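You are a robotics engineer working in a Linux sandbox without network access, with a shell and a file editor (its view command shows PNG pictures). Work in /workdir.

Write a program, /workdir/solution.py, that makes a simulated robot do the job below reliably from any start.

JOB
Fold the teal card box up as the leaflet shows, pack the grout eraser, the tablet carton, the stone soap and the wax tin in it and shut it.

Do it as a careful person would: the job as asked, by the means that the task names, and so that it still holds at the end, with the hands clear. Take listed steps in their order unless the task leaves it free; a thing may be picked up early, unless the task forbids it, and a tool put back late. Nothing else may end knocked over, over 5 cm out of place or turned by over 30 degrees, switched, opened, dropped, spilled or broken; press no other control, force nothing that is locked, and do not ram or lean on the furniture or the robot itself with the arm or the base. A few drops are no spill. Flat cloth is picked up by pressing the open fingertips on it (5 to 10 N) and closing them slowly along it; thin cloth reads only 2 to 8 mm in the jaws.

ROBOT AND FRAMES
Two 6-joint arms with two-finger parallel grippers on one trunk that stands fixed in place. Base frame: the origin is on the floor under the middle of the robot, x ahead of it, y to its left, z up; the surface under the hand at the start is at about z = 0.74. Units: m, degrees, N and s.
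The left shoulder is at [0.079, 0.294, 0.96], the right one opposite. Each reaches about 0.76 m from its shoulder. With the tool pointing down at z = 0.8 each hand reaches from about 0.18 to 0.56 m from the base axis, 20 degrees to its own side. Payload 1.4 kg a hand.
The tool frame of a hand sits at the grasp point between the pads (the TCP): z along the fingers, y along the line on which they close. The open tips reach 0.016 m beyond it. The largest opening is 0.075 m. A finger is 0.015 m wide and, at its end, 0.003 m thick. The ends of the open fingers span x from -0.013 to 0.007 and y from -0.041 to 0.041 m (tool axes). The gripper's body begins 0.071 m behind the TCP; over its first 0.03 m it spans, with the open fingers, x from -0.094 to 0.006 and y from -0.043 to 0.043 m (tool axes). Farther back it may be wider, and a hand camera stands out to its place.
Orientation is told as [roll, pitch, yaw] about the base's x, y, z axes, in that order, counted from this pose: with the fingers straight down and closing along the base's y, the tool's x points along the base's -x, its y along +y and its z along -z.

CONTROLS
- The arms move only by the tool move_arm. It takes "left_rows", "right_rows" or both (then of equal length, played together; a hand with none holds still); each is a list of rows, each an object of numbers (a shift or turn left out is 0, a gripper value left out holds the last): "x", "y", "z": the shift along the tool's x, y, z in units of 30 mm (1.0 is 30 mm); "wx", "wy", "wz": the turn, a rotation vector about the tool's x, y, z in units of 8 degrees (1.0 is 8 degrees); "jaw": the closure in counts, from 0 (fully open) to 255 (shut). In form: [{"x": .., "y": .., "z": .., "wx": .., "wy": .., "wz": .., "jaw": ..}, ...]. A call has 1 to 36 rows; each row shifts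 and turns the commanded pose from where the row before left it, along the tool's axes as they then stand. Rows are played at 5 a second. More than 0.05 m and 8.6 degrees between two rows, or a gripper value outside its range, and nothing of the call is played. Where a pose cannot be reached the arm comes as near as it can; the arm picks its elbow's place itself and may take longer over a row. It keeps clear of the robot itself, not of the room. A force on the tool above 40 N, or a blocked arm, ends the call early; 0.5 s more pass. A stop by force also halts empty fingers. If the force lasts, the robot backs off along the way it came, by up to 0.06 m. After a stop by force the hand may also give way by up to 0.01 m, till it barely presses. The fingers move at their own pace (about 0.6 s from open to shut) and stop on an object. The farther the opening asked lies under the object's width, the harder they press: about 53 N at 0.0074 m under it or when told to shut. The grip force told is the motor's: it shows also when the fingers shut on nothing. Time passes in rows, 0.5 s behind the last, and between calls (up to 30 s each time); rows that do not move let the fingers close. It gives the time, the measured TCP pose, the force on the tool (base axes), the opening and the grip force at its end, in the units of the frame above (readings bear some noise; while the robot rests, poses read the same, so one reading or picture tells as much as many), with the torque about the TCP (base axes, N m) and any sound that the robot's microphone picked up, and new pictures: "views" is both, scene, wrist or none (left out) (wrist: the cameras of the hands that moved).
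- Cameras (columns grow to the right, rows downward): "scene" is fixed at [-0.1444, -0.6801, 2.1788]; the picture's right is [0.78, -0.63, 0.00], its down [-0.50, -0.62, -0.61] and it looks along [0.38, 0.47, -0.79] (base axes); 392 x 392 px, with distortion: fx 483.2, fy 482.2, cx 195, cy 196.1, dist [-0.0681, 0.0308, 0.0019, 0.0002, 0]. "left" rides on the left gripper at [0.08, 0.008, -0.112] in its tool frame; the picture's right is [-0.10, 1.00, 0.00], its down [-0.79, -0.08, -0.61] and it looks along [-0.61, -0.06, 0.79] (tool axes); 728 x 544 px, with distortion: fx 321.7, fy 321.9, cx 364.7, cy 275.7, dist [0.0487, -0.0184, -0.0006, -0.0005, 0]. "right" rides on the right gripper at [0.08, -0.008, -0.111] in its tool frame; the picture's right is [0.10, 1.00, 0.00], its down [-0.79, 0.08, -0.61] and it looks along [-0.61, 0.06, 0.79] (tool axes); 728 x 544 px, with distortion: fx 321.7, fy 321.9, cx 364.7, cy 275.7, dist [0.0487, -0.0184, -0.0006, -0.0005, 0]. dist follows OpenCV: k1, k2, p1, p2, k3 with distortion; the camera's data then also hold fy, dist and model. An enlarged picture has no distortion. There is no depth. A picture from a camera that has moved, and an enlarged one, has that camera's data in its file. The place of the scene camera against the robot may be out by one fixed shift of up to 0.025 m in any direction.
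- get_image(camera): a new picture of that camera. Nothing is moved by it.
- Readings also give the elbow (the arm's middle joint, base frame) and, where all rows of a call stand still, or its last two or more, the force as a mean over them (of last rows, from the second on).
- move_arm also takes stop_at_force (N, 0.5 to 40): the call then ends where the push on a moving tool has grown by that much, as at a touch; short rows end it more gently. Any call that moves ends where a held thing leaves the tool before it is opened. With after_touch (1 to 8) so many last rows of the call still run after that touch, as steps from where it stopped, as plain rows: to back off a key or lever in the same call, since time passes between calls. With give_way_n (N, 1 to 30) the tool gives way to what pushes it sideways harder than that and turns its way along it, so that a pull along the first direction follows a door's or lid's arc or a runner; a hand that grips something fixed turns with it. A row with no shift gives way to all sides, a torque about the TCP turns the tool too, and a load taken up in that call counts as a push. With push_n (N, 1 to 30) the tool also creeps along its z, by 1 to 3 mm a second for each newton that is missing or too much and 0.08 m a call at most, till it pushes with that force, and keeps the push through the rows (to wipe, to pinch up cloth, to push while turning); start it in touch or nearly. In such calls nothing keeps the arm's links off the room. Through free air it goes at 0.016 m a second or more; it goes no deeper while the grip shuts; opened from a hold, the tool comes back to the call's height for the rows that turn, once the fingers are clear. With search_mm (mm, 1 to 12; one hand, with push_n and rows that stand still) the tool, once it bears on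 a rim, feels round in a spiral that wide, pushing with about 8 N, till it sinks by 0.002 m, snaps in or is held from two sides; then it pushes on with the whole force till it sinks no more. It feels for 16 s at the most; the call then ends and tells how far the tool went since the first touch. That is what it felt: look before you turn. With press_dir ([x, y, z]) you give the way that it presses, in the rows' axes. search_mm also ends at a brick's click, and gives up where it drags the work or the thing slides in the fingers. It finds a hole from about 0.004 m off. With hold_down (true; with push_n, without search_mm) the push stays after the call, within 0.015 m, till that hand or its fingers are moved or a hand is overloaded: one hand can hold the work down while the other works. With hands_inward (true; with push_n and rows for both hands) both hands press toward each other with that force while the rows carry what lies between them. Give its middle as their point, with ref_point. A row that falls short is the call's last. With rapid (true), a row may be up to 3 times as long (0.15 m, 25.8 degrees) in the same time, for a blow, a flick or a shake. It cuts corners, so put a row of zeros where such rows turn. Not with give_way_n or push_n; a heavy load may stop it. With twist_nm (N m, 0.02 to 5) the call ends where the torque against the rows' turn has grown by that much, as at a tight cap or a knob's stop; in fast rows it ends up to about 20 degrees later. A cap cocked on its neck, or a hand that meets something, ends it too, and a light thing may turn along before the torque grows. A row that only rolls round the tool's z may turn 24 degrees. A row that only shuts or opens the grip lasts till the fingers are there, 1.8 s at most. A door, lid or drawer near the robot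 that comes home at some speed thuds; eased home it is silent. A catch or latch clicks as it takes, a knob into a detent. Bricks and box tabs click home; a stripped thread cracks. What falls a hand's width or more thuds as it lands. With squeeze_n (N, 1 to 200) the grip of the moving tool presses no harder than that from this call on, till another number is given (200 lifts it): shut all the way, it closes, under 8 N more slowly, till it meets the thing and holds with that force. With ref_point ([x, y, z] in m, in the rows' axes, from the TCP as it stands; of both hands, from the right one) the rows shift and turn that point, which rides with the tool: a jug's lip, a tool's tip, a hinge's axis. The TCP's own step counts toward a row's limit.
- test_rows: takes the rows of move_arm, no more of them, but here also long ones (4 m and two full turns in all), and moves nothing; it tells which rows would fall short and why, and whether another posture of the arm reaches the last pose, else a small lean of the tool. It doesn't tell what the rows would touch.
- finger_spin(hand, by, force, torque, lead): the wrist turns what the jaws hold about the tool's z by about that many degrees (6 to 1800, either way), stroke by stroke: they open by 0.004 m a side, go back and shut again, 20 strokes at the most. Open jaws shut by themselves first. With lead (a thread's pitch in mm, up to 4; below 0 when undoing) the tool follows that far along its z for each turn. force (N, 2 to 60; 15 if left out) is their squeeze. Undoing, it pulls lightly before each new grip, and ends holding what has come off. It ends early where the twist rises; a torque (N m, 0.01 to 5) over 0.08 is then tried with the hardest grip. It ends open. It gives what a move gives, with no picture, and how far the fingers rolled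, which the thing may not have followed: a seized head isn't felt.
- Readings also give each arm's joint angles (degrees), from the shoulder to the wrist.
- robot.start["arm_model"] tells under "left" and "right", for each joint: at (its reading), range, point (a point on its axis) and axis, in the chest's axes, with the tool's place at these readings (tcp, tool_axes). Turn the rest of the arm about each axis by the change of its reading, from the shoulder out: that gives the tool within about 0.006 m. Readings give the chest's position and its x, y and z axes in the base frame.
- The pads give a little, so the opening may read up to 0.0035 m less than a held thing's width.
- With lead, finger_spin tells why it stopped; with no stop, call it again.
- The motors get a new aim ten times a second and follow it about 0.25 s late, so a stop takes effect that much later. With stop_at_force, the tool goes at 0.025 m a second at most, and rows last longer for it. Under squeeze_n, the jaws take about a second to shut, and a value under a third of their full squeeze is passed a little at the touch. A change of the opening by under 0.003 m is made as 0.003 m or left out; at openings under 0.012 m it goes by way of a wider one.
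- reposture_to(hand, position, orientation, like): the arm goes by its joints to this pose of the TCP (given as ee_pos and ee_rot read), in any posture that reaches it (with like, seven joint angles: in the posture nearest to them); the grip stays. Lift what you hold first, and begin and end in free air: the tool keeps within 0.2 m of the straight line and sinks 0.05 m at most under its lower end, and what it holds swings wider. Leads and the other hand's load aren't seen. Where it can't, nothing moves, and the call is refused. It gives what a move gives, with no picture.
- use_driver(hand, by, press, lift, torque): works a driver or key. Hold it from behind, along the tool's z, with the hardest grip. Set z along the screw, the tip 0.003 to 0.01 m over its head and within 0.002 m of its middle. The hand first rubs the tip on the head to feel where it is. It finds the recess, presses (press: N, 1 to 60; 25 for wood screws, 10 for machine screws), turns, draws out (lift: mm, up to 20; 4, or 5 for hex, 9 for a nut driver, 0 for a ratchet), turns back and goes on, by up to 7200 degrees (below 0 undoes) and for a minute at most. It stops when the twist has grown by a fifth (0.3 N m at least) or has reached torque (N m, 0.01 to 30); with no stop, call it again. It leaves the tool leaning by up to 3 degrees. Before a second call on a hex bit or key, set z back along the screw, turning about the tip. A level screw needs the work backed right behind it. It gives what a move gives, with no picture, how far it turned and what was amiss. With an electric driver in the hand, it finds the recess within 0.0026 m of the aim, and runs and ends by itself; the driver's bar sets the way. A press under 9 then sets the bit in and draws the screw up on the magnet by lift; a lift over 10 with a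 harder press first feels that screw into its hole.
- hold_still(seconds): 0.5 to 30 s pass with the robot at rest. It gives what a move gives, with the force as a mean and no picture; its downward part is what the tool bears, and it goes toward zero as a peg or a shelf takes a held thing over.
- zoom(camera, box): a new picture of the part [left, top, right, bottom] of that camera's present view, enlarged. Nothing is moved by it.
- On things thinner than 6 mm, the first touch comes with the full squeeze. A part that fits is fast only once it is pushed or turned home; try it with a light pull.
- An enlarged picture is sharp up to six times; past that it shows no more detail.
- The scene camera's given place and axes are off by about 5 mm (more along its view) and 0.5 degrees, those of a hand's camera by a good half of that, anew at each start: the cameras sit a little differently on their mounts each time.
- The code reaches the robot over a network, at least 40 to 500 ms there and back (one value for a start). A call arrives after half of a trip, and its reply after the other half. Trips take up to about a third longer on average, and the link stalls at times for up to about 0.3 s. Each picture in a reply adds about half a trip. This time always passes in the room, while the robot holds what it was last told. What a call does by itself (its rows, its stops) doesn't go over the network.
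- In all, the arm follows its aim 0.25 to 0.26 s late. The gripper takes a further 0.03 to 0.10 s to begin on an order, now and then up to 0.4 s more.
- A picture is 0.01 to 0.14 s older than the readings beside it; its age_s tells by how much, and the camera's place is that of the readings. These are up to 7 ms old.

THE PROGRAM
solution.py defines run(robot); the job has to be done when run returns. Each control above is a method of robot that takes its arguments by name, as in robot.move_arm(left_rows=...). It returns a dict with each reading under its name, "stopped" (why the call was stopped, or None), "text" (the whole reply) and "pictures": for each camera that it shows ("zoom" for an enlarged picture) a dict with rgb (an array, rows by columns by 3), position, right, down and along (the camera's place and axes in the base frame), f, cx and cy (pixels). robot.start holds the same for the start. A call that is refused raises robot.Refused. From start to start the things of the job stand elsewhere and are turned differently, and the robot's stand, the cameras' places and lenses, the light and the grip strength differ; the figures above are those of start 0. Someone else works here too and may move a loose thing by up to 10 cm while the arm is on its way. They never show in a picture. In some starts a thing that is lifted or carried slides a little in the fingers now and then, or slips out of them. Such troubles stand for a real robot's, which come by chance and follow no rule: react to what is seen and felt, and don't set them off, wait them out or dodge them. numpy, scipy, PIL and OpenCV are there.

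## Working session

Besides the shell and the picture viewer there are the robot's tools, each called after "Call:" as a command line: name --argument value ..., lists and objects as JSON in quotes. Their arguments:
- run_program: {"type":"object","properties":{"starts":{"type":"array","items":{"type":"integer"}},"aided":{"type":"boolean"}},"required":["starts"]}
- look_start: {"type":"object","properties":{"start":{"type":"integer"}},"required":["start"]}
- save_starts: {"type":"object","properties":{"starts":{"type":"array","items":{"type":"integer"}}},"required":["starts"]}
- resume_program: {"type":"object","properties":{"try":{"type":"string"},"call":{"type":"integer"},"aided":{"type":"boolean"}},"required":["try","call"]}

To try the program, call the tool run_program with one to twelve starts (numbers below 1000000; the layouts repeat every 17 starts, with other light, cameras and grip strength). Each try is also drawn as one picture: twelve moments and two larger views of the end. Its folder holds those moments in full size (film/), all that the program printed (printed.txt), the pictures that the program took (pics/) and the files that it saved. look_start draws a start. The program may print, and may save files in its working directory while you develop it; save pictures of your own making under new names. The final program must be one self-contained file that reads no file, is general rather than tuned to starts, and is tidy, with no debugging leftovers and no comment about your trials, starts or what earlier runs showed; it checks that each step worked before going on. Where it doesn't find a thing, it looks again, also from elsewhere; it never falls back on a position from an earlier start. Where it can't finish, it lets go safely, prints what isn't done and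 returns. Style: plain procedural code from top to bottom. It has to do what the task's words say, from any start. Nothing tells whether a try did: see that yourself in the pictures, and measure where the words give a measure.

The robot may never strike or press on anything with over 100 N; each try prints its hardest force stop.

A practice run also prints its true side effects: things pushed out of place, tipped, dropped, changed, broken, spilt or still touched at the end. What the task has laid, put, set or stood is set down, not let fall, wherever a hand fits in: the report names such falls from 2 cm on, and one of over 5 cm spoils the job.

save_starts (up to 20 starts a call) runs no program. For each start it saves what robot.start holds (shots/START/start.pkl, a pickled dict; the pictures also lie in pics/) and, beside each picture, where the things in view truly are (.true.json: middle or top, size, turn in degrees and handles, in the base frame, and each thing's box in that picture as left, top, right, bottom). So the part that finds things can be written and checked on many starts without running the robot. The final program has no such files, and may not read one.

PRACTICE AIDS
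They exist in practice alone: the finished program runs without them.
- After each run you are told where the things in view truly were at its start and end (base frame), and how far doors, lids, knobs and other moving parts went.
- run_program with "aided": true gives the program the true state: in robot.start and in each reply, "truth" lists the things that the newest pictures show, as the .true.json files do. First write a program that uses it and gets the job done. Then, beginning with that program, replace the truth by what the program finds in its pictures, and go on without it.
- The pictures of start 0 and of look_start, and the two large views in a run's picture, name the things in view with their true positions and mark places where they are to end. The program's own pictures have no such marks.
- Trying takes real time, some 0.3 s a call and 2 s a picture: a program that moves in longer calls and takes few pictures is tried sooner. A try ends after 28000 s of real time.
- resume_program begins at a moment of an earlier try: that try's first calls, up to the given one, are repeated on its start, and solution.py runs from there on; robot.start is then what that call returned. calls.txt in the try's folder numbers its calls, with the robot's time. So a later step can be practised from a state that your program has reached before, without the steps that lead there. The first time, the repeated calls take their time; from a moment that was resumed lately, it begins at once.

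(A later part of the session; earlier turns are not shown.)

Call:
run_program --starts '[0,2,4,10,9,5,15,14]' --aided true

```text
start 0: the program ran to its end; ended at 862 s after 367 calls; force stops 0; side effects: none; picture: runs/040_start0/film.png
truly, at the start (base frame, m): teal card box middle [0.411, 0.209, 0.741], turned -112.0 degrees; grout eraser middle [0.47, -0.054, 0.753], turned -101.0 degrees; teal card box inside top [0.413, 0.208, 0.743], turned -112.0 degrees; tablet carton middle [0.381, -0.138, 0.753], turned -101.0 degrees; stone soap middle [0.451, -0.152, 0.753], turned -101.0 degrees; wax tin middle [0.399, -0.04, 0.753], turned 169.0 degrees; teal card box front wall middle [0.329, 0.242, 0.741], turned to -0.0 degrees (shut 90.0, open 0.0); teal card box wall top middle [0.305, 0.252, 0.741], turned to -0.0 degrees (shut 90.0, open 0.0); teal card box right front ear middle [0.285, 0.142, 0.741], turned to -0.0 degrees (shut 90.0, open 0.0); teal card box right side middle [0.37, 0.108, 0.741], turned to 0.0 degrees (shut 90.0, open 0.0); teal card box inner wall middle [0.281, 0.262, 0.741], turned to -0.0 degrees (shut 90.0, open 0.0); grey goods tray middle [0.425, -0.096, 0.746], turned 169.0 degrees; teal card box back wall middle [0.494, 0.175, 0.741], turned to -0.0 degrees (shut 90.0, open 0.0); teal card box left front ear middle [0.368, 0.344, 0.741], turned to -0.0 degrees (shut 90.0, open 0.0); teal card box left side middle [0.453, 0.31, 0.741], turned to 0.0 degrees (shut 90.0, open 0.0); teal card box right back ear middle [0.452, 0.074, 0.741], turned to 0.0 degrees (shut 90.0, open 0.0)
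truly, at the end (base frame, m): teal card box middle [0.334, 0.124, 0.741], turned 0.0 degrees; grout eraser middle [0.299, 0.096, 0.752], turned 180.0 degrees; teal card box inside top [0.334, 0.126, 0.743], turned 0.0 degrees; tablet carton middle [0.304, 0.146, 0.752], turned -180.0 degrees; stone soap middle [0.381, 0.146, 0.752], turned -171.0 degrees; wax tin middle [0.369, 0.101, 0.752], turned -36.0 degrees; teal card box lid flap middle [0.334, 0.19, 0.902], turned to 75.2 degrees (shut 90.0, open 0.0); teal card box left lid wing middle [0.253, 0.197, 0.839], turned to 93.9 degrees (shut 90.0, open 0.0); teal card box lid middle [0.334, 0.214, 0.838], turned to 44.6 degrees (shut 90.0, open 0.0); teal card box left back ear middle [0.273, 0.185, 0.764], turned to 94.0 degrees (shut 90.0, open 0.0); teal card box right lid wing middle [0.415, 0.197, 0.839], turned to 92.4 degrees (shut 90.0, open 0.0); teal card box back wall middle [0.334, 0.205, 0.759], turned to 50.5 degrees (shut 90.0, open 0.0); teal card box left side middle [0.248, 0.124, 0.764], turned to 90.2 degrees (shut 90.0, open 0.0); teal card box right back ear middle [0.394, 0.188, 0.763], turned to 89.1 degrees (shut 90.0, open 0.0); teal card box wall top middle [0.334, 0.061, 0.787], turned to 83.0 degrees (shut 90.0, open 0.0); teal card box left front ear middle [0.277, 0.06, 0.764], turned to 89.6 degrees (shut 90.0, open 0.0)
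truly, parts that move: teal card box front wall turns from 90 (shut) to 0 (open) degrees: -0 at the start, -1.1 to 91.3 on the way, 89.4 at the end; teal card box wall top turns from 90 (shut) to 0 (open) degrees: -0 at the start, -0.4 to 91.4 on the way, 83 at the end; teal card box right front ear turns from 90 (shut) to 0 (open) degrees: -0 at the start, -24.7 to 155.4 on the way, 89.6 at the end; teal card box right side turns from 90 (shut) to 0 (open) degrees: 0 at the start, 0 to 146.7 on the way, 91.5 at the end; teal card box inner wall turns from 90 (shut) to 0 (open) degrees: -0 at the start, -0.8 to 109.9 on the way, 96 at the end; teal card box back wall turns from 90 (shut) to 0 (open) degrees: -0 at the start, -0.6 to 90.9 on the way, 50.5 at the end; teal card box left front ear turns from 90 (shut) to 0 (open) degrees: -0 at the start, -25.8 to 155.4 on the way, 89.6 at the end; teal card box left side turns from 90 (shut) to 0 (open) degrees: 0 at the start, 0 to 147.1 on the way, 90.2 at the end

start 2: the program ran to its end; ended at 268 s after 140 calls; force stops 1, the hardest at 40 N; side effects: none; picture: runs/040_start2/film.png
truly, at the start (base frame, m): teal card box middle [0.368, 0.155, 0.741], turned -112.0 degrees; grout eraser middle [0.494, -0.237, 0.753], turned 136.0 degrees; teal card box inside top [0.369, 0.155, 0.743], turned -112.0 degrees; tablet carton middle [0.472, -0.116, 0.753], turned 136.0 degrees; stone soap middle [0.422, -0.167, 0.753], turned 136.0 degrees; wax tin middle [0.544, -0.185, 0.753], turned 46.0 degrees; teal card box right front ear middle [0.242, 0.088, 0.741], turned to -0.0 degrees (shut 90.0, open 0.0); grey goods tray middle [0.483, -0.176, 0.746], turned 46.0 degrees; teal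 card box right side middle [0.328, 0.054, 0.741], turned to 0.0 degrees (shut 90.0, open 0.0); teal card box front wall middle [0.285, 0.188, 0.741], turned to -0.0 degrees (shut 90.0, open 0.0); teal card box wall top middle [0.261, 0.198, 0.741], turned to -0.0 degrees (shut 90.0, open 0.0); teal card box right back ear middle [0.41, 0.022, 0.741], turned to 0.0 degrees (shut 90.0, open 0.0); teal card box inner wall middle [0.237, 0.207, 0.741], turned to -0.0 degrees (shut 90.0, open 0.0); teal card box right lid wing middle [0.495, -0.001, 0.741], turned to 0.0 degrees (shut 90.0, open 0.0); teal card box back wall middle [0.451, 0.123, 0.741], turned to -0.0 degrees (shut 90.0, open 0.0); teal card box left front ear middle [0.323, 0.291, 0.741], turned to -0.0 degrees (shut 90.0, open 0.0)
truly, at the end (base frame, m): teal card box middle [0.404, 0.261, 0.742], turned -19.0 degrees; grout eraser middle [0.494, -0.237, 0.753], turned 136.0 degrees; teal card box inside top [0.404, 0.262, 0.743], turned -19.0 degrees; tablet carton middle [0.472, -0.116, 0.753], turned 136.0 degrees; stone soap middle [0.422, -0.167, 0.753], turned 136.0 degrees; wax tin middle [0.544, -0.185, 0.753], turned 46.0 degrees; teal card box left back ear middle [0.342, 0.374, 0.764], turned to -21.0 degrees (shut 90.0, open 0.0); teal card box left side middle [0.322, 0.289, 0.764], turned to 89.9 degrees (shut 90.0, open 0.0); teal card box back wall middle [0.433, 0.345, 0.741], turned to 0.0 degrees (shut 90.0, open 0.0); teal card box left lid wing middle [0.368, 0.459, 0.742], turned to 0.2 degrees (shut 90.0, open 0.0); teal card box lid middle [0.46, 0.424, 0.741], turned to -0.0 degrees (shut 90.0, open 0.0); teal card box right back ear middle [0.523, 0.311, 0.764], turned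 to -20.9 degrees (shut 90.0, open 0.0); teal card box left front ear middle [0.283, 0.207, 0.764], turned to -20.6 degrees (shut 90.0, open 0.0); teal card box right side middle [0.486, 0.232, 0.764], turned to 89.5 degrees (shut 90.0, open 0.0); teal card box lid flap middle [0.486, 0.499, 0.741], turned to 0.0 degrees (shut 90.0, open 0.0); teal card box right lid wing middle [0.555, 0.395, 0.742], turned to 0.1 degrees (shut 90.0, open 0.0)
truly, parts that move: teal card box right front ear turns from 90 (shut) to 0 (open) degrees: -0 at the start, -39.9 to 0.3 on the way, -20.4 at the end; teal card box right side turns from 90 (shut) to 0 (open) degrees: 0 at the start, 0 to 151.1 on the way, 89.5 at the end; teal card box front wall turns from 90 (shut) to 0 (open) degrees: -0 at the start, -0 to 0.5 on the way, -0 at the end; teal card box wall top turns from 90 (shut) to 0 (open) degrees: -0 at the start, -0 to -0 on the way, -0 at the end; teal card box right back ear turns from 90 (shut) to 0 (open) degrees: 0 at the start, -40.5 to 0.3 on the way, -20.9 at the end; teal card box inner wall turns from 90 (shut) to 0 (open) degrees: -0 at the start, -0 to -0 on the way, 0 at the end; teal card box right lid wing turns from 90 (shut) to 0 (open) degrees: 0 at the start, 0 to 0.1 on the way, 0.1 at the end; teal card box back wall turns from 90 (shut) to 0 (open) degrees: -0 at the start, -0.2 to 0.2 on the way, 0 at the end

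start 4: the program ran to its end; ended at 713 s after 237 calls; force stops 2, the hardest at 40 N; side effects: none; picture: runs/040_start4/film.png
truly, at the start (base frame, m): teal card box middle [0.412, 0.16, 0.741], turned -108.0 degrees; grout eraser middle [0.36, -0.202, 0.753], turned 113.0 degrees; teal card box inside top [0.414, 0.16, 0.743], turned -108.0 degrees; tablet carton middle [0.388, -0.082, 0.753], turned 113.0 degrees; stone soap middle [0.321, -0.11, 0.753], turned 113.0 degrees; wax tin middle [0.427, -0.174, 0.753], turned 23.0 degrees; teal card box right front ear middle [0.292, 0.084, 0.741], turned to -0.0 degrees (shut 90.0, open 0.0); teal card box right side middle [0.379, 0.056, 0.741], turned to 0.0 degrees (shut 90.0, open 0.0); teal card box front wall middle [0.327, 0.187, 0.741], turned to -0.0 degrees (shut 90.0, open 0.0); teal card box wall top middle [0.303, 0.195, 0.741], turned to -0.0 degrees (shut 90.0, open 0.0); teal card box inner wall middle [0.278, 0.203, 0.741], turned to 0.0 degrees (shut 90.0, open 0.0); grey goods tray middle [0.374, -0.142, 0.746], turned 23.0 degrees; teal card box right back ear middle [0.464, 0.029, 0.741], turned to 0.0 degrees (shut 90.0, open 0.0); teal card box back wall middle [0.497, 0.133, 0.741], turned to -0.0 degrees (shut 90.0, open 0.0); teal card box left front ear middle [0.358, 0.292, 0.741], turned to -0.0 degrees (shut 90.0, open 0.0); teal card box left side middle [0.446, 0.264, 0.741], turned to 0.0 degrees (shut 90.0, open 0.0)
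truly, at the end (base frame, m): teal card box middle [0.291, 0.319, 0.775], turned -69.0 degrees; grout eraser middle [0.36, -0.202, 0.753], turned 113.0 degrees; teal card box inside top [0.293, 0.32, 0.776], turned -69.0 degrees; tablet carton middle [0.388, -0.082, 0.753], turned 113.0 degrees; stone soap middle [0.321, -0.11, 0.753], turned 113.0 degrees; wax tin middle [0.427, -0.174, 0.753], turned 23.0 degrees; teal card box wall top middle [0.261, 0.307, 0.847], turned to 81.5 degrees (shut 90.0, open 0.0); teal card box front wall middle [0.248, 0.302, 0.829], turned to 89.4 degrees (shut 90.0, open 0.0); teal card box inner wall middle [0.254, 0.304, 0.826], turned to 97.5 degrees (shut 90.0, open 0.0); teal card box right side middle [0.333, 0.243, 0.795], turned to 91.6 degrees (shut 90.0, open 0.0); teal card box right back ear middle [0.375, 0.287, 0.762], turned to 88.0 degrees (shut 90.0, open 0.0); teal card box left side middle [0.27, 0.404, 0.795], turned to 89.3 degrees (shut 90.0, open 0.0); teal card box back wall middle [0.365, 0.348, 0.742], turned to 30.4 degrees (shut 90.0, open 0.0); teal card box left back ear middle [0.33, 0.4, 0.763], turned to 90.5 degrees (shut 90.0, open 0.0); teal card box right lid wing middle [0.482, 0.288, 0.742], turned to 0.0 degrees (shut 90.0, open 0.0); teal card box lid middle [0.444, 0.379, 0.742], turned to -0.1 degrees (shut 90.0, open 0.0)
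truly, parts that move: teal card box right front ear turns from 90 (shut) to 0 (open) degrees: -0 at the start, -25.4 to 153.4 on the way, 89.6 at the end; teal card box right side turns from 90 (shut) to 0 (open) degrees: 0 at the start, 0 to 147 on the way, 91.6 at the end; teal card box front wall turns from 90 (shut) to 0 (open) degrees: -0 at the start, -1.2 to 91.2 on the way, 89.4 at the end; teal card box wall top turns from 90 (shut) to 0 (open) degrees: -0 at the start, -0.2 to 81.7 on the way, 81.5 at the end; teal card box inner wall turns from 90 (shut) to 0 (open) degrees: 0 at the start, 0 to 111.2 on the way, 97.5 at the end; teal card box right back ear turns from 90 (shut) to 0 (open) degrees: 0 at the start, -25.9 to 148.5 on the way, 88 at the end; teal card box back wall turns from 90 (shut) to 0 (open) degrees: -0 at the start, -0.6 to 75.2 on the way, 30.4 at the end; teal card box left front ear turns from 90 (shut) to 0 (open) degrees: -0 at the start, -19.8 to 156.7 on the way, 89.6 at the end

start 10: the program ran to its end; ended at 354 s after 142 calls; force stops 0; side effects: box front is still touched; box inner is still touched; box back is still touched; box lid is still touched; box left dust is still touched; box flap is still touched; picture: runs/040_start10/film.png
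truly, at the start (base frame, m): teal card box middle [0.511, 0.164, 0.741], turned -72.0 degrees; grout eraser middle [0.542, -0.214, 0.753], turned 136.0 degrees; teal card box inside top [0.512, 0.164, 0.743], turned -72.0 degrees; tablet carton middle [0.519, -0.093, 0.753], turned 136.0 degrees; stone soap middle [0.47, -0.145, 0.753], turned 136.0 degrees; wax tin middle [0.591, -0.162, 0.753], turned 46.0 degrees; teal card box inner wall middle [0.377, 0.119, 0.741], turned to 0.0 degrees (shut 90.0, open 0.0); teal card box wall top middle [0.402, 0.127, 0.741], turned to -0.0 degrees (shut 90.0, open 0.0); teal card box front wall middle [0.426, 0.135, 0.741], turned to -0.0 degrees (shut 90.0, open 0.0); teal card box right front ear middle [0.458, 0.031, 0.741], turned to -0.0 degrees (shut 90.0, open 0.0); teal card box left front ear middle [0.389, 0.238, 0.741], turned to -0.0 degrees (shut 90.0, open 0.0); teal card box right side middle [0.545, 0.06, 0.741], turned to 0.0 degrees (shut 90.0, open 0.0); teal card box left side middle [0.476, 0.267, 0.741], turned to 0.0 degrees (shut 90.0, open 0.0); teal card box back wall middle [0.596, 0.192, 0.741], turned to -0.0 degrees (shut 90.0, open 0.0); teal card box right back ear middle [0.629, 0.088, 0.741], turned to 0.0 degrees (shut 90.0, open 0.0); teal card box left back ear middle [0.56, 0.295, 0.741], turned to 0.0 degrees (shut 90.0, open 0.0)
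truly, at the end (base frame, m): teal card box middle [0.277, -0.424, 0.904], turned 21.0 degrees; grout eraser middle [0.542, -0.214, 0.753], turned 136.0 degrees; teal card box inside top [0.276, -0.422, 0.904], turned 21.0 degrees; tablet carton middle [0.519, -0.093, 0.753], turned 136.0 degrees; stone soap middle [0.5, -0.149, 0.753], turned 133.0 degrees; wax tin middle [0.591, -0.162, 0.753], turned 46.0 degrees; teal card box wall top middle [0.299, -0.444, 0.981], turned to -22.3 degrees (shut 90.0, open 0.0); teal card box inner wall middle [0.294, -0.44, 0.963], turned to 154.5 degrees (shut 90.0, open 0.0); teal card box front wall middle [0.301, -0.458, 0.96], turned to 90.6 degrees (shut 90.0, open 0.0); teal card box right lid wing middle [0.312, -0.257, 0.863], turned to 1.2 degrees (shut 90.0, open 0.0); teal card box lid flap middle [0.208, -0.234, 0.928], turned to 10.1 degrees (shut 90.0, open 0.0); teal card box right side middle [0.354, -0.38, 0.906], turned to 90.4 degrees (shut 90.0, open 0.0); teal card box left side middle [0.196, -0.441, 0.937], turned to 90.3 degrees (shut 90.0, open 0.0); teal card box lid middle [0.221, -0.294, 0.879], turned to 68.7 degrees (shut 90.0, open 0.0); teal card box right back ear middle [0.328, -0.315, 0.854], turned to -19.3 degrees (shut 90.0, open 0.0); teal card box back wall middle [0.242, -0.36, 0.854], turned to 4.5 degrees (shut 90.0, open 0.0)
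truly, parts that move: teal card box inner wall turns from 90 (shut) to 0 (open) degrees: 0 at the start, 0 to 154.5 on the way, 154.5 at the end; teal card box wall top turns from 90 (shut) to 0 (open) degrees: -0 at the start, -22.3 to 98.4 on the way, -22.3 at the end; teal card box front wall turns from 90 (shut) to 0 (open) degrees: -0 at the start, -1.4 to 90.9 on the way, 90.6 at the end; teal card box right front ear turns from 90 (shut) to 0 (open) degrees: -0 at the start, -40 to 152.5 on the way, 90.1 at the end; teal card box left front ear turns from 90 (shut) to 0 (open) degrees: -0 at the start, -38.9 to 157.1 on the way, 90.1 at the end; teal card box right side turns from 90 (shut) to 0 (open) degrees: 0 at the start, 0 to 151.1 on the way, 90.4 at the end; teal card box left side turns from 90 (shut) to 0 (open) degrees: 0 at the start, 0 to 150.8 on the way, 90.3 at the end; teal card box back wall turns from 90 (shut) to 0 (open) degrees: -0 at the start, -1.4 to 4.9 on the way, 4.5 at the end

start 9: the program ran to its end; ended at 231 s after 89 calls; force stops 0; side effects: none; picture: runs/040_start9/film.png
truly, at the start (base frame, m): teal card box middle [0.437, 0.148, 0.741], turned -102.0 degrees; grout eraser middle [0.354, -0.244, 0.753], turned 48.0 degrees; teal card box inside top [0.439, 0.148, 0.743], turned -102.0 degrees; tablet carton middle [0.475, -0.218, 0.753], turned 48.0 degrees; stone soap middle [0.422, -0.17, 0.753], turned 48.0 degrees; wax tin middle [0.408, -0.292, 0.753], turned -42.0 degrees; teal card box right front ear middle [0.325, 0.06, 0.741], turned to -0.0 degrees (shut 90.0, open 0.0); teal card box inner wall middle [0.299, 0.177, 0.741], turned to 0.0 degrees (shut 90.0, open 0.0);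 teal card box wall top middle [0.324, 0.172, 0.741], turned to -0.0 degrees (shut 90.0, open 0.0); teal card box right side middle [0.415, 0.042, 0.741], turned to 0.0 degrees (shut 90.0, open 0.0); teal card box front wall middle [0.35, 0.166, 0.741], turned to -0.0 degrees (shut 90.0, open 0.0); teal card box right back ear middle [0.502, 0.024, 0.741], turned to 0.0 degrees (shut 90.0, open 0.0); teal card box left front ear middle [0.369, 0.274, 0.741], turned to -0.0 degrees (shut 90.0, open 0.0); teal card box back wall middle [0.525, 0.13, 0.741], turned to -0.0 degrees (shut 90.0, open 0.0); teal card box left side middle [0.459, 0.255, 0.741], turned to 0.0 degrees (shut 90.0, open 0.0); grey goods tray middle [0.415, -0.231, 0.746], turned -42.0 degrees
truly, at the end (base frame, m): teal card box middle [0.44, 0.154, 0.741], turned -103.0 degrees; grout eraser middle [0.354, -0.244, 0.753], turned 48.0 degrees; teal card box inside top [0.442, 0.154, 0.743], turned -103.0 degrees; tablet carton middle [0.475, -0.218, 0.753], turned 48.0 degrees; stone soap middle [0.422, -0.17, 0.753], turned 48.0 degrees; wax tin middle [0.408, -0.292, 0.753], turned -42.0 degrees; teal card box left side middle [0.464, 0.26, 0.742], turned to 0.0 degrees (shut 90.0, open 0.0); teal card box left front ear middle [0.374, 0.28, 0.742], turned to 0.1 degrees (shut 90.0, open 0.0); teal card box left back ear middle [0.55, 0.241, 0.742], turned to 0.3 degrees (shut 90.0, open 0.0); teal card box front wall middle [0.353, 0.173, 0.742], turned to 0.3 degrees (shut 90.0, open 0.0); teal card box back wall middle [0.527, 0.134, 0.741], turned to -0.0 degrees (shut 90.0, open 0.0); teal card box wall top middle [0.328, 0.179, 0.742], turned to -0.0 degrees (shut 90.0, open 0.0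); teal card box inner wall middle [0.303, 0.184, 0.742], turned to -0.0 degrees (shut 90.0, open 0.0); teal card box right side middle [0.417, 0.05, 0.752], turned to 28.0 degrees (shut 90.0, open 0.0); teal card box right front ear middle [0.327, 0.07, 0.752], turned to 0.0 degrees (shut 90.0, open 0.0); teal card box left lid wing middle [0.633, 0.212, 0.742], turned to -0.0 degrees (shut 90.0, open 0.0)
truly, parts that move: teal card box right front ear turns from 90 (shut) to 0 (open) degrees: -0 at the start, -0 to -0 on the way, 0 at the end; teal card box inner wall turns from 90 (shut) to 0 (open) degrees: 0 at the start, 0 to 0 on the way, -0 at the end; teal card box wall top turns from 90 (shut) to 0 (open) degrees: -0 at the start, -0 to -0 on the way, -0 at the end; teal card box right side turns from 90 (shut) to 0 (open) degrees: 0 at the start, 0 to 61.7 on the way, 28 at the end; teal card box front wall turns from 90 (shut) to 0 (open) degrees: -0 at the start, -0 to 0.3 on the way, 0.3 at the end; teal card box right back ear turns from 90 (shut) to 0 (open) degrees: 0 at the start, 0 to 0.1 on the way, 0.1 at the end; teal card box left front ear turns from 90 (shut) to 0 (open) degrees: -0 at the start, -0 to 0.1 on the way, 0.1 at the end; teal card box back wall turns from 90 (shut) to 0 (open) degrees: -0 at the start, -0 to 0.2 on the way, -0 at the end

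start 5: the program ran to its end; ended at 768 s after 315 calls; force stops 1, the hardest at 40 N; side effects: none; picture: runs/040_start5/film.png
truly, at the start (base frame, m): teal card box middle [0.415, 0.184, 0.741], turned -37.0 degrees; grout eraser middle [0.395, -0.206, 0.753], turned 68.0 degrees; teal card box inside top [0.416, 0.185, 0.743], turned -37.0 degrees; tablet carton middle [0.5, -0.14, 0.753], turned 68.0 degrees; stone soap middle [0.433, -0.113, 0.753], turned 68.0 degrees; wax tin middle [0.462, -0.233, 0.753], turned -22.0 degrees; teal card box inner wall middle [0.329, 0.072, 0.741], turned to 0.0 degrees (shut 90.0, open 0.0); teal card box wall top middle [0.345, 0.092, 0.741], turned to -0.0 degrees (shut 90.0, open 0.0); teal card box front wall middle [0.36, 0.113, 0.741], turned to -0.0 degrees (shut 90.0, open 0.0); teal card box left front ear middle [0.272, 0.177, 0.741], turned to -0.0 degrees (shut 90.0, open 0.0); teal card box right front ear middle [0.446, 0.045, 0.741], turned to -0.0 degrees (shut 90.0, open 0.0); teal card box left side middle [0.328, 0.25, 0.741], turned to 0.0 degrees (shut 90.0, open 0.0); teal card box right side middle [0.501, 0.118, 0.741], turned to 0.0 degrees (shut 90.0, open 0.0); teal card box back wall middle [0.469, 0.255, 0.741], turned to -0.0 degrees (shut 90.0, open 0.0); grey goods tray middle [0.448, -0.173, 0.746], turned -22.0 degrees; teal card box left back ear middle [0.382, 0.32, 0.741], turned to 0.0 degrees (shut 90.0, open 0.0)
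truly, at the end (base frame, m): teal card box middle [0.353, 0.148, 0.741], turned -83.0 degrees; grout eraser middle [0.395, -0.206, 0.753], turned 68.0 degrees; teal card box inside top [0.355, 0.148, 0.743], turned -83.0 degrees; tablet carton middle [0.5, -0.14, 0.753], turned 68.0 degrees; stone soap middle [0.433, -0.113, 0.753], turned 68.0 degrees; wax tin middle [0.462, -0.233, 0.753], turned -22.0 degrees; teal card box left side middle [0.343, 0.234, 0.764], turned to 90.0 degrees (shut 90.0, open 0.0); teal card box left back ear middle [0.408, 0.216, 0.764], turned to 91.5 degrees (shut 90.0, open 0.0); teal card box wall top middle [0.29, 0.14, 0.787], turned to 90.1 degrees (shut 90.0, open 0.0); teal card box inner wall middle [0.294, 0.141, 0.764], turned to 89.0 degrees (shut 90.0, open 0.0); teal card box front wall middle [0.286, 0.14, 0.764], turned to 89.3 degrees (shut 90.0, open 0.0); teal card box back wall middle [0.442, 0.158, 0.742], turned to 1.1 degrees (shut 90.0, open 0.0); teal card box right back ear middle [0.424, 0.095, 0.764], turned to 87.6 degrees (shut 90.0, open 0.0); teal card box right side middle [0.363, 0.062, 0.764], turned to 90.6 degrees (shut 90.0, open 0.0); teal card box left lid wing middle [0.516, 0.266, 0.743], turned to 0.6 degrees (shut 90.0, open 0.0); teal card box lid middle [0.525, 0.168, 0.743], turned to -0.7 degrees (shut 90.0, open 0.0)
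truly, parts that move: teal card box inner wall turns from 90 (shut) to 0 (open) degrees: 0 at the start, -0.3 to 111.1 on the way, 89 at the end; teal card box wall top turns from 90 (shut) to 0 (open) degrees: -0 at the start, -0.2 to 98.7 on the way, 90.1 at the end; teal card box front wall turns from 90 (shut) to 0 (open) degrees: -0 at the start, -1.4 to 91.1 on the way, 89.3 at the end; teal card box left front ear turns from 90 (shut) to 0 (open) degrees: -0 at the start, -24.7 to 155 on the way, 89.6 at the end; teal card box right front ear turns from 90 (shut) to 0 (open) degrees: -0 at the start, -27.2 to 155.5 on the way, 89.6 at the end; teal card box left side turns from 90 (shut) to 0 (open) degrees: 0 at the start, 0 to 146.7 on the way, 90 at the end; teal card box right side turns from 90 (shut) to 0 (open) degrees: 0 at the start, 0 to 147.5 on the way, 90.6 at the end; teal card box back wall turns from 90 (shut) to 0 (open) degrees: -0 at the start, -0.6 to 13.9 on the way, 1.1 at the end

start 15: the program ran to its end; ended at 450 s after 207 calls; force stops 1, the hardest at 40 N; side effects: box front is still touched; box inner is still touched; picture: runs/040_start15/film.png
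truly, at the start (base frame, m): teal card box middle [0.504, 0.168, 0.741], turned -43.0 degrees; grout eraser middle [0.511, -0.138, 0.753], turned -177.0 degrees; teal card box inside top [0.505, 0.169, 0.743], turned -43.0 degrees; tablet carton middle [0.407, -0.071, 0.753], turned -177.0 degrees; stone soap middle [0.411, -0.143, 0.753], turned -177.0 degrees; wax tin middle [0.507, -0.066, 0.753], turned 93.0 degrees; teal card box left front ear middle [0.362, 0.175, 0.741], turned to -0.0 degrees (shut 90.0, open 0.0); teal card box left side middle [0.425, 0.242, 0.741], turned to 0.0 degrees (shut 90.0, open 0.0); teal card box front wall middle [0.443, 0.103, 0.741], turned to -0.0 degrees (shut 90.0, open 0.0); teal card box wall top middle [0.425, 0.084, 0.741], turned to -0.0 degrees (shut 90.0, open 0.0); teal card box inner wall middle [0.408, 0.065, 0.741], turned to 0.0 degrees (shut 90.0, open 0.0); grey goods tray middle [0.459, -0.104, 0.746], turned 93.0 degrees; teal card box left back ear middle [0.485, 0.307, 0.741], turned to 0.0 degrees (shut 90.0, open 0.0); teal card box back wall middle [0.565, 0.233, 0.741], turned to -0.0 degrees (shut 90.0, open 0.0); teal card box right front ear middle [0.521, 0.026, 0.741], turned to -0.0 degrees (shut 90.0, open 0.0); teal card box right side middle [0.584, 0.093, 0.741], turned to 0.0 degrees (shut 90.0, open 0.0)
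truly, at the end (base frame, m): teal card box middle [0.298, -0.398, 0.918], turned -1.0 degrees; grout eraser middle [0.511, -0.138, 0.753], turned -177.0 degrees; tablet carton middle [0.407, -0.071, 0.753], turned -177.0 degrees; stone soap middle [0.411, -0.143, 0.753], turned -177.0 degrees; wax tin middle [0.507, -0.066, 0.753], turned 93.0 degrees; teal card box inner wall middle [0.3, -0.427, 0.997], turned to 78.8 degrees (shut 90.0, open 0.0); teal card box front wall middle [0.299, -0.451, 0.981], turned to 53.7 degrees (shut 90.0, open 0.0); teal card box wall top middle [0.3, -0.448, 1.006], turned to 41.0 degrees (shut 90.0, open 0.0); teal card box right front ear middle [0.358, -0.437, 0.974], turned to 86.5 degrees (shut 90.0, open 0.0); teal card box left front ear middle [0.24, -0.435, 0.978], turned to 85.8 degrees (shut 90.0, open 0.0); teal card box lid middle [0.297, -0.26, 0.814], turned to 0.4 degrees (shut 90.0, open 0.0); teal card box left lid wing middle [0.199, -0.256, 0.815], turned to 0.5 degrees (shut 90.0, open 0.0); teal card box right side middle [0.386, -0.386, 0.934], turned to 87.7 degrees (shut 90.0, open 0.0); teal card box left back ear middle [0.208, -0.313, 0.885], turned to -5.8 degrees (shut 90.0, open 0.0); teal card box back wall middle [0.298, -0.327, 0.864], turned to -0.1 degrees (shut 90.0, open 0.0); teal card box left side middle [0.212, -0.383, 0.938], turned to 87.8 degrees (shut 90.0, open 0.0)
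truly, parts that move: teal card box left front ear turns from 90 (shut) to 0 (open) degrees: -0 at the start, -16.7 to 155.3 on the way, 85.8 at the end; teal card box left side turns from 90 (shut) to 0 (open) degrees: 0 at the start, 0 to 143.7 on the way, 87.8 at the end; teal card box front wall turns from 90 (shut) to 0 (open) degrees: -0 at the start, -1.4 to 91.1 on the way, 53.7 at the end; teal card box wall top turns from 90 (shut) to 0 (open) degrees: -0 at the start, -0.2 to 68.8 on the way, 41 at the end; teal card box inner wall turns from 90 (shut) to 0 (open) degrees: 0 at the start, 0 to 112.8 on the way, 78.8 at the end; teal card box left back ear turns from 90 (shut) to 0 (open) degrees: 0 at the start, -17.1 to 0.5 on the way, -5.8 at the end; teal card box back wall turns from 90 (shut) to 0 (open) degrees: -0 at the start, -1.6 to 4.3 on the way, -0.1 at the end; teal card box right front ear turns from 90 (shut) to 0 (open) degrees: -0 at the start, -24.1 to 155.2 on the way, 86.5 at the end

start 14: the program ran to its end; ended at 444 s after 199 calls; force stops 2, the hardest at 40 N; side effects: none; picture: runs/040_start14/film.png
truly, at the start (base frame, m): teal card box middle [0.358, 0.127, 0.741], turned 0.0 degrees; grout eraser middle [0.475, -0.201, 0.753], turned -163.0 degrees; teal card box inside top [0.358, 0.129, 0.743], turned 0.0 degrees; tablet carton middle [0.359, -0.161, 0.753], turned -163.0 degrees; stone soap middle [0.379, -0.23, 0.753], turned -163.0 degrees; wax tin middle [0.454, -0.132, 0.753], turned 107.0 degrees; teal card box left side middle [0.249, 0.127, 0.741], turned to 0.0 degrees (shut 90.0, open 0.0); teal card box front wall middle [0.357, 0.038, 0.741], turned to -0.0 degrees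 (shut 90.0, open 0.0); grey goods tray middle [0.417, -0.181, 0.746], turned 107.0 degrees; teal card box left front ear middle [0.248, 0.035, 0.741], turned to -0.0 degrees (shut 90.0, open 0.0); teal card box back wall middle [0.358, 0.216, 0.741], turned to -0.0 degrees (shut 90.0, open 0.0); teal card box wall top middle [0.357, 0.012, 0.741], turned to -0.0 degrees (shut 90.0, open 0.0); teal card box left back ear middle [0.249, 0.216, 0.741], turned to 0.0 degrees (shut 90.0, open 0.0); teal card box inner wall middle [0.357, -0.014, 0.741], turned to 0.0 degrees (shut 90.0, open 0.0); teal card box right side middle [0.467, 0.126, 0.741], turned to 0.0 degrees (shut 90.0, open 0.0); teal card box right front ear middle [0.466, 0.035, 0.741], turned to -0.0 degrees (shut 90.0, open 0.0)
truly, at the end (base frame, m): teal card box middle [0.373, 0.162, 0.741], turned -9.0 degrees; grout eraser middle [0.475, -0.201, 0.753], turned -163.0 degrees; teal card box inside top [0.373, 0.164, 0.743], turned -9.0 degrees; tablet carton middle [0.359, -0.161, 0.753], turned -163.0 degrees; stone soap middle [0.379, -0.23, 0.753], turned -163.0 degrees; wax tin middle [0.454, -0.132, 0.753], turned 107.0 degrees; teal card box left back ear middle [0.295, 0.264, 0.764], turned to -11.3 degrees (shut 90.0, open 0.0); teal card box back wall middle [0.387, 0.251, 0.741], turned to 0.0 degrees (shut 90.0, open 0.0); teal card box left side middle [0.286, 0.176, 0.764], turned to 87.8 degrees (shut 90.0, open 0.0); teal card box left lid wing middle [0.303, 0.352, 0.742], turned to 0.6 degrees (shut 90.0, open 0.0); teal card box lid middle [0.4, 0.333, 0.742], turned to -0.0 degrees (shut 90.0, open 0.0); teal card box right back ear middle [0.478, 0.234, 0.764], turned to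 -13.2 degrees (shut 90.0, open 0.0); teal card box left front ear middle [0.305, 0.111, 0.765], turned to 92.8 degrees (shut 90.0, open 0.0); teal card box lid flap middle [0.413, 0.412, 0.742], turned to 0.2 degrees (shut 90.0, open 0.0); teal card box inner wall middle [0.359, 0.077, 0.806], turned to 2.6 degrees (shut 90.0, open 0.0); teal card box right side middle [0.458, 0.149, 0.764], turned to 88.7 degrees (shut 90.0, open 0.0)
truly, parts that move: teal card box left side turns from 90 (shut) to 0 (open) degrees: 0 at the start, 0 to 147 on the way, 87.8 at the end; teal card box front wall turns from 90 (shut) to 0 (open) degrees: -0 at the start, -1.7 to 92.4 on the way, 52.9 at the end; teal card box left front ear turns from 90 (shut) to 0 (open) degrees: -0 at the start, -24.6 to 155.3 on the way, 92.8 at the end; teal card box back wall turns from 90 (shut) to 0 (open) degrees: -0 at the start, -0.4 to 4.5 on the way, 0 at the end; teal card box wall top turns from 90 (shut) to 0 (open) degrees: -0 at the start, -0.2 to 91.2 on the way, 48.9 at the end; teal card box left back ear turns from 90 (shut) to 0 (open) degrees: 0 at the start, -25.1 to 0.7 on the way, -11.3 at the end; teal card box inner wall turns from 90 (shut) to 0 (open) degrees: 0 at the start, -2.3 to 15.8 on the way, 2.6 at the end; teal card box right side turns from 90 (shut) to 0 (open) degrees: 0 at the start, 0 to 148.1 on the way, 88.7 at the end
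```

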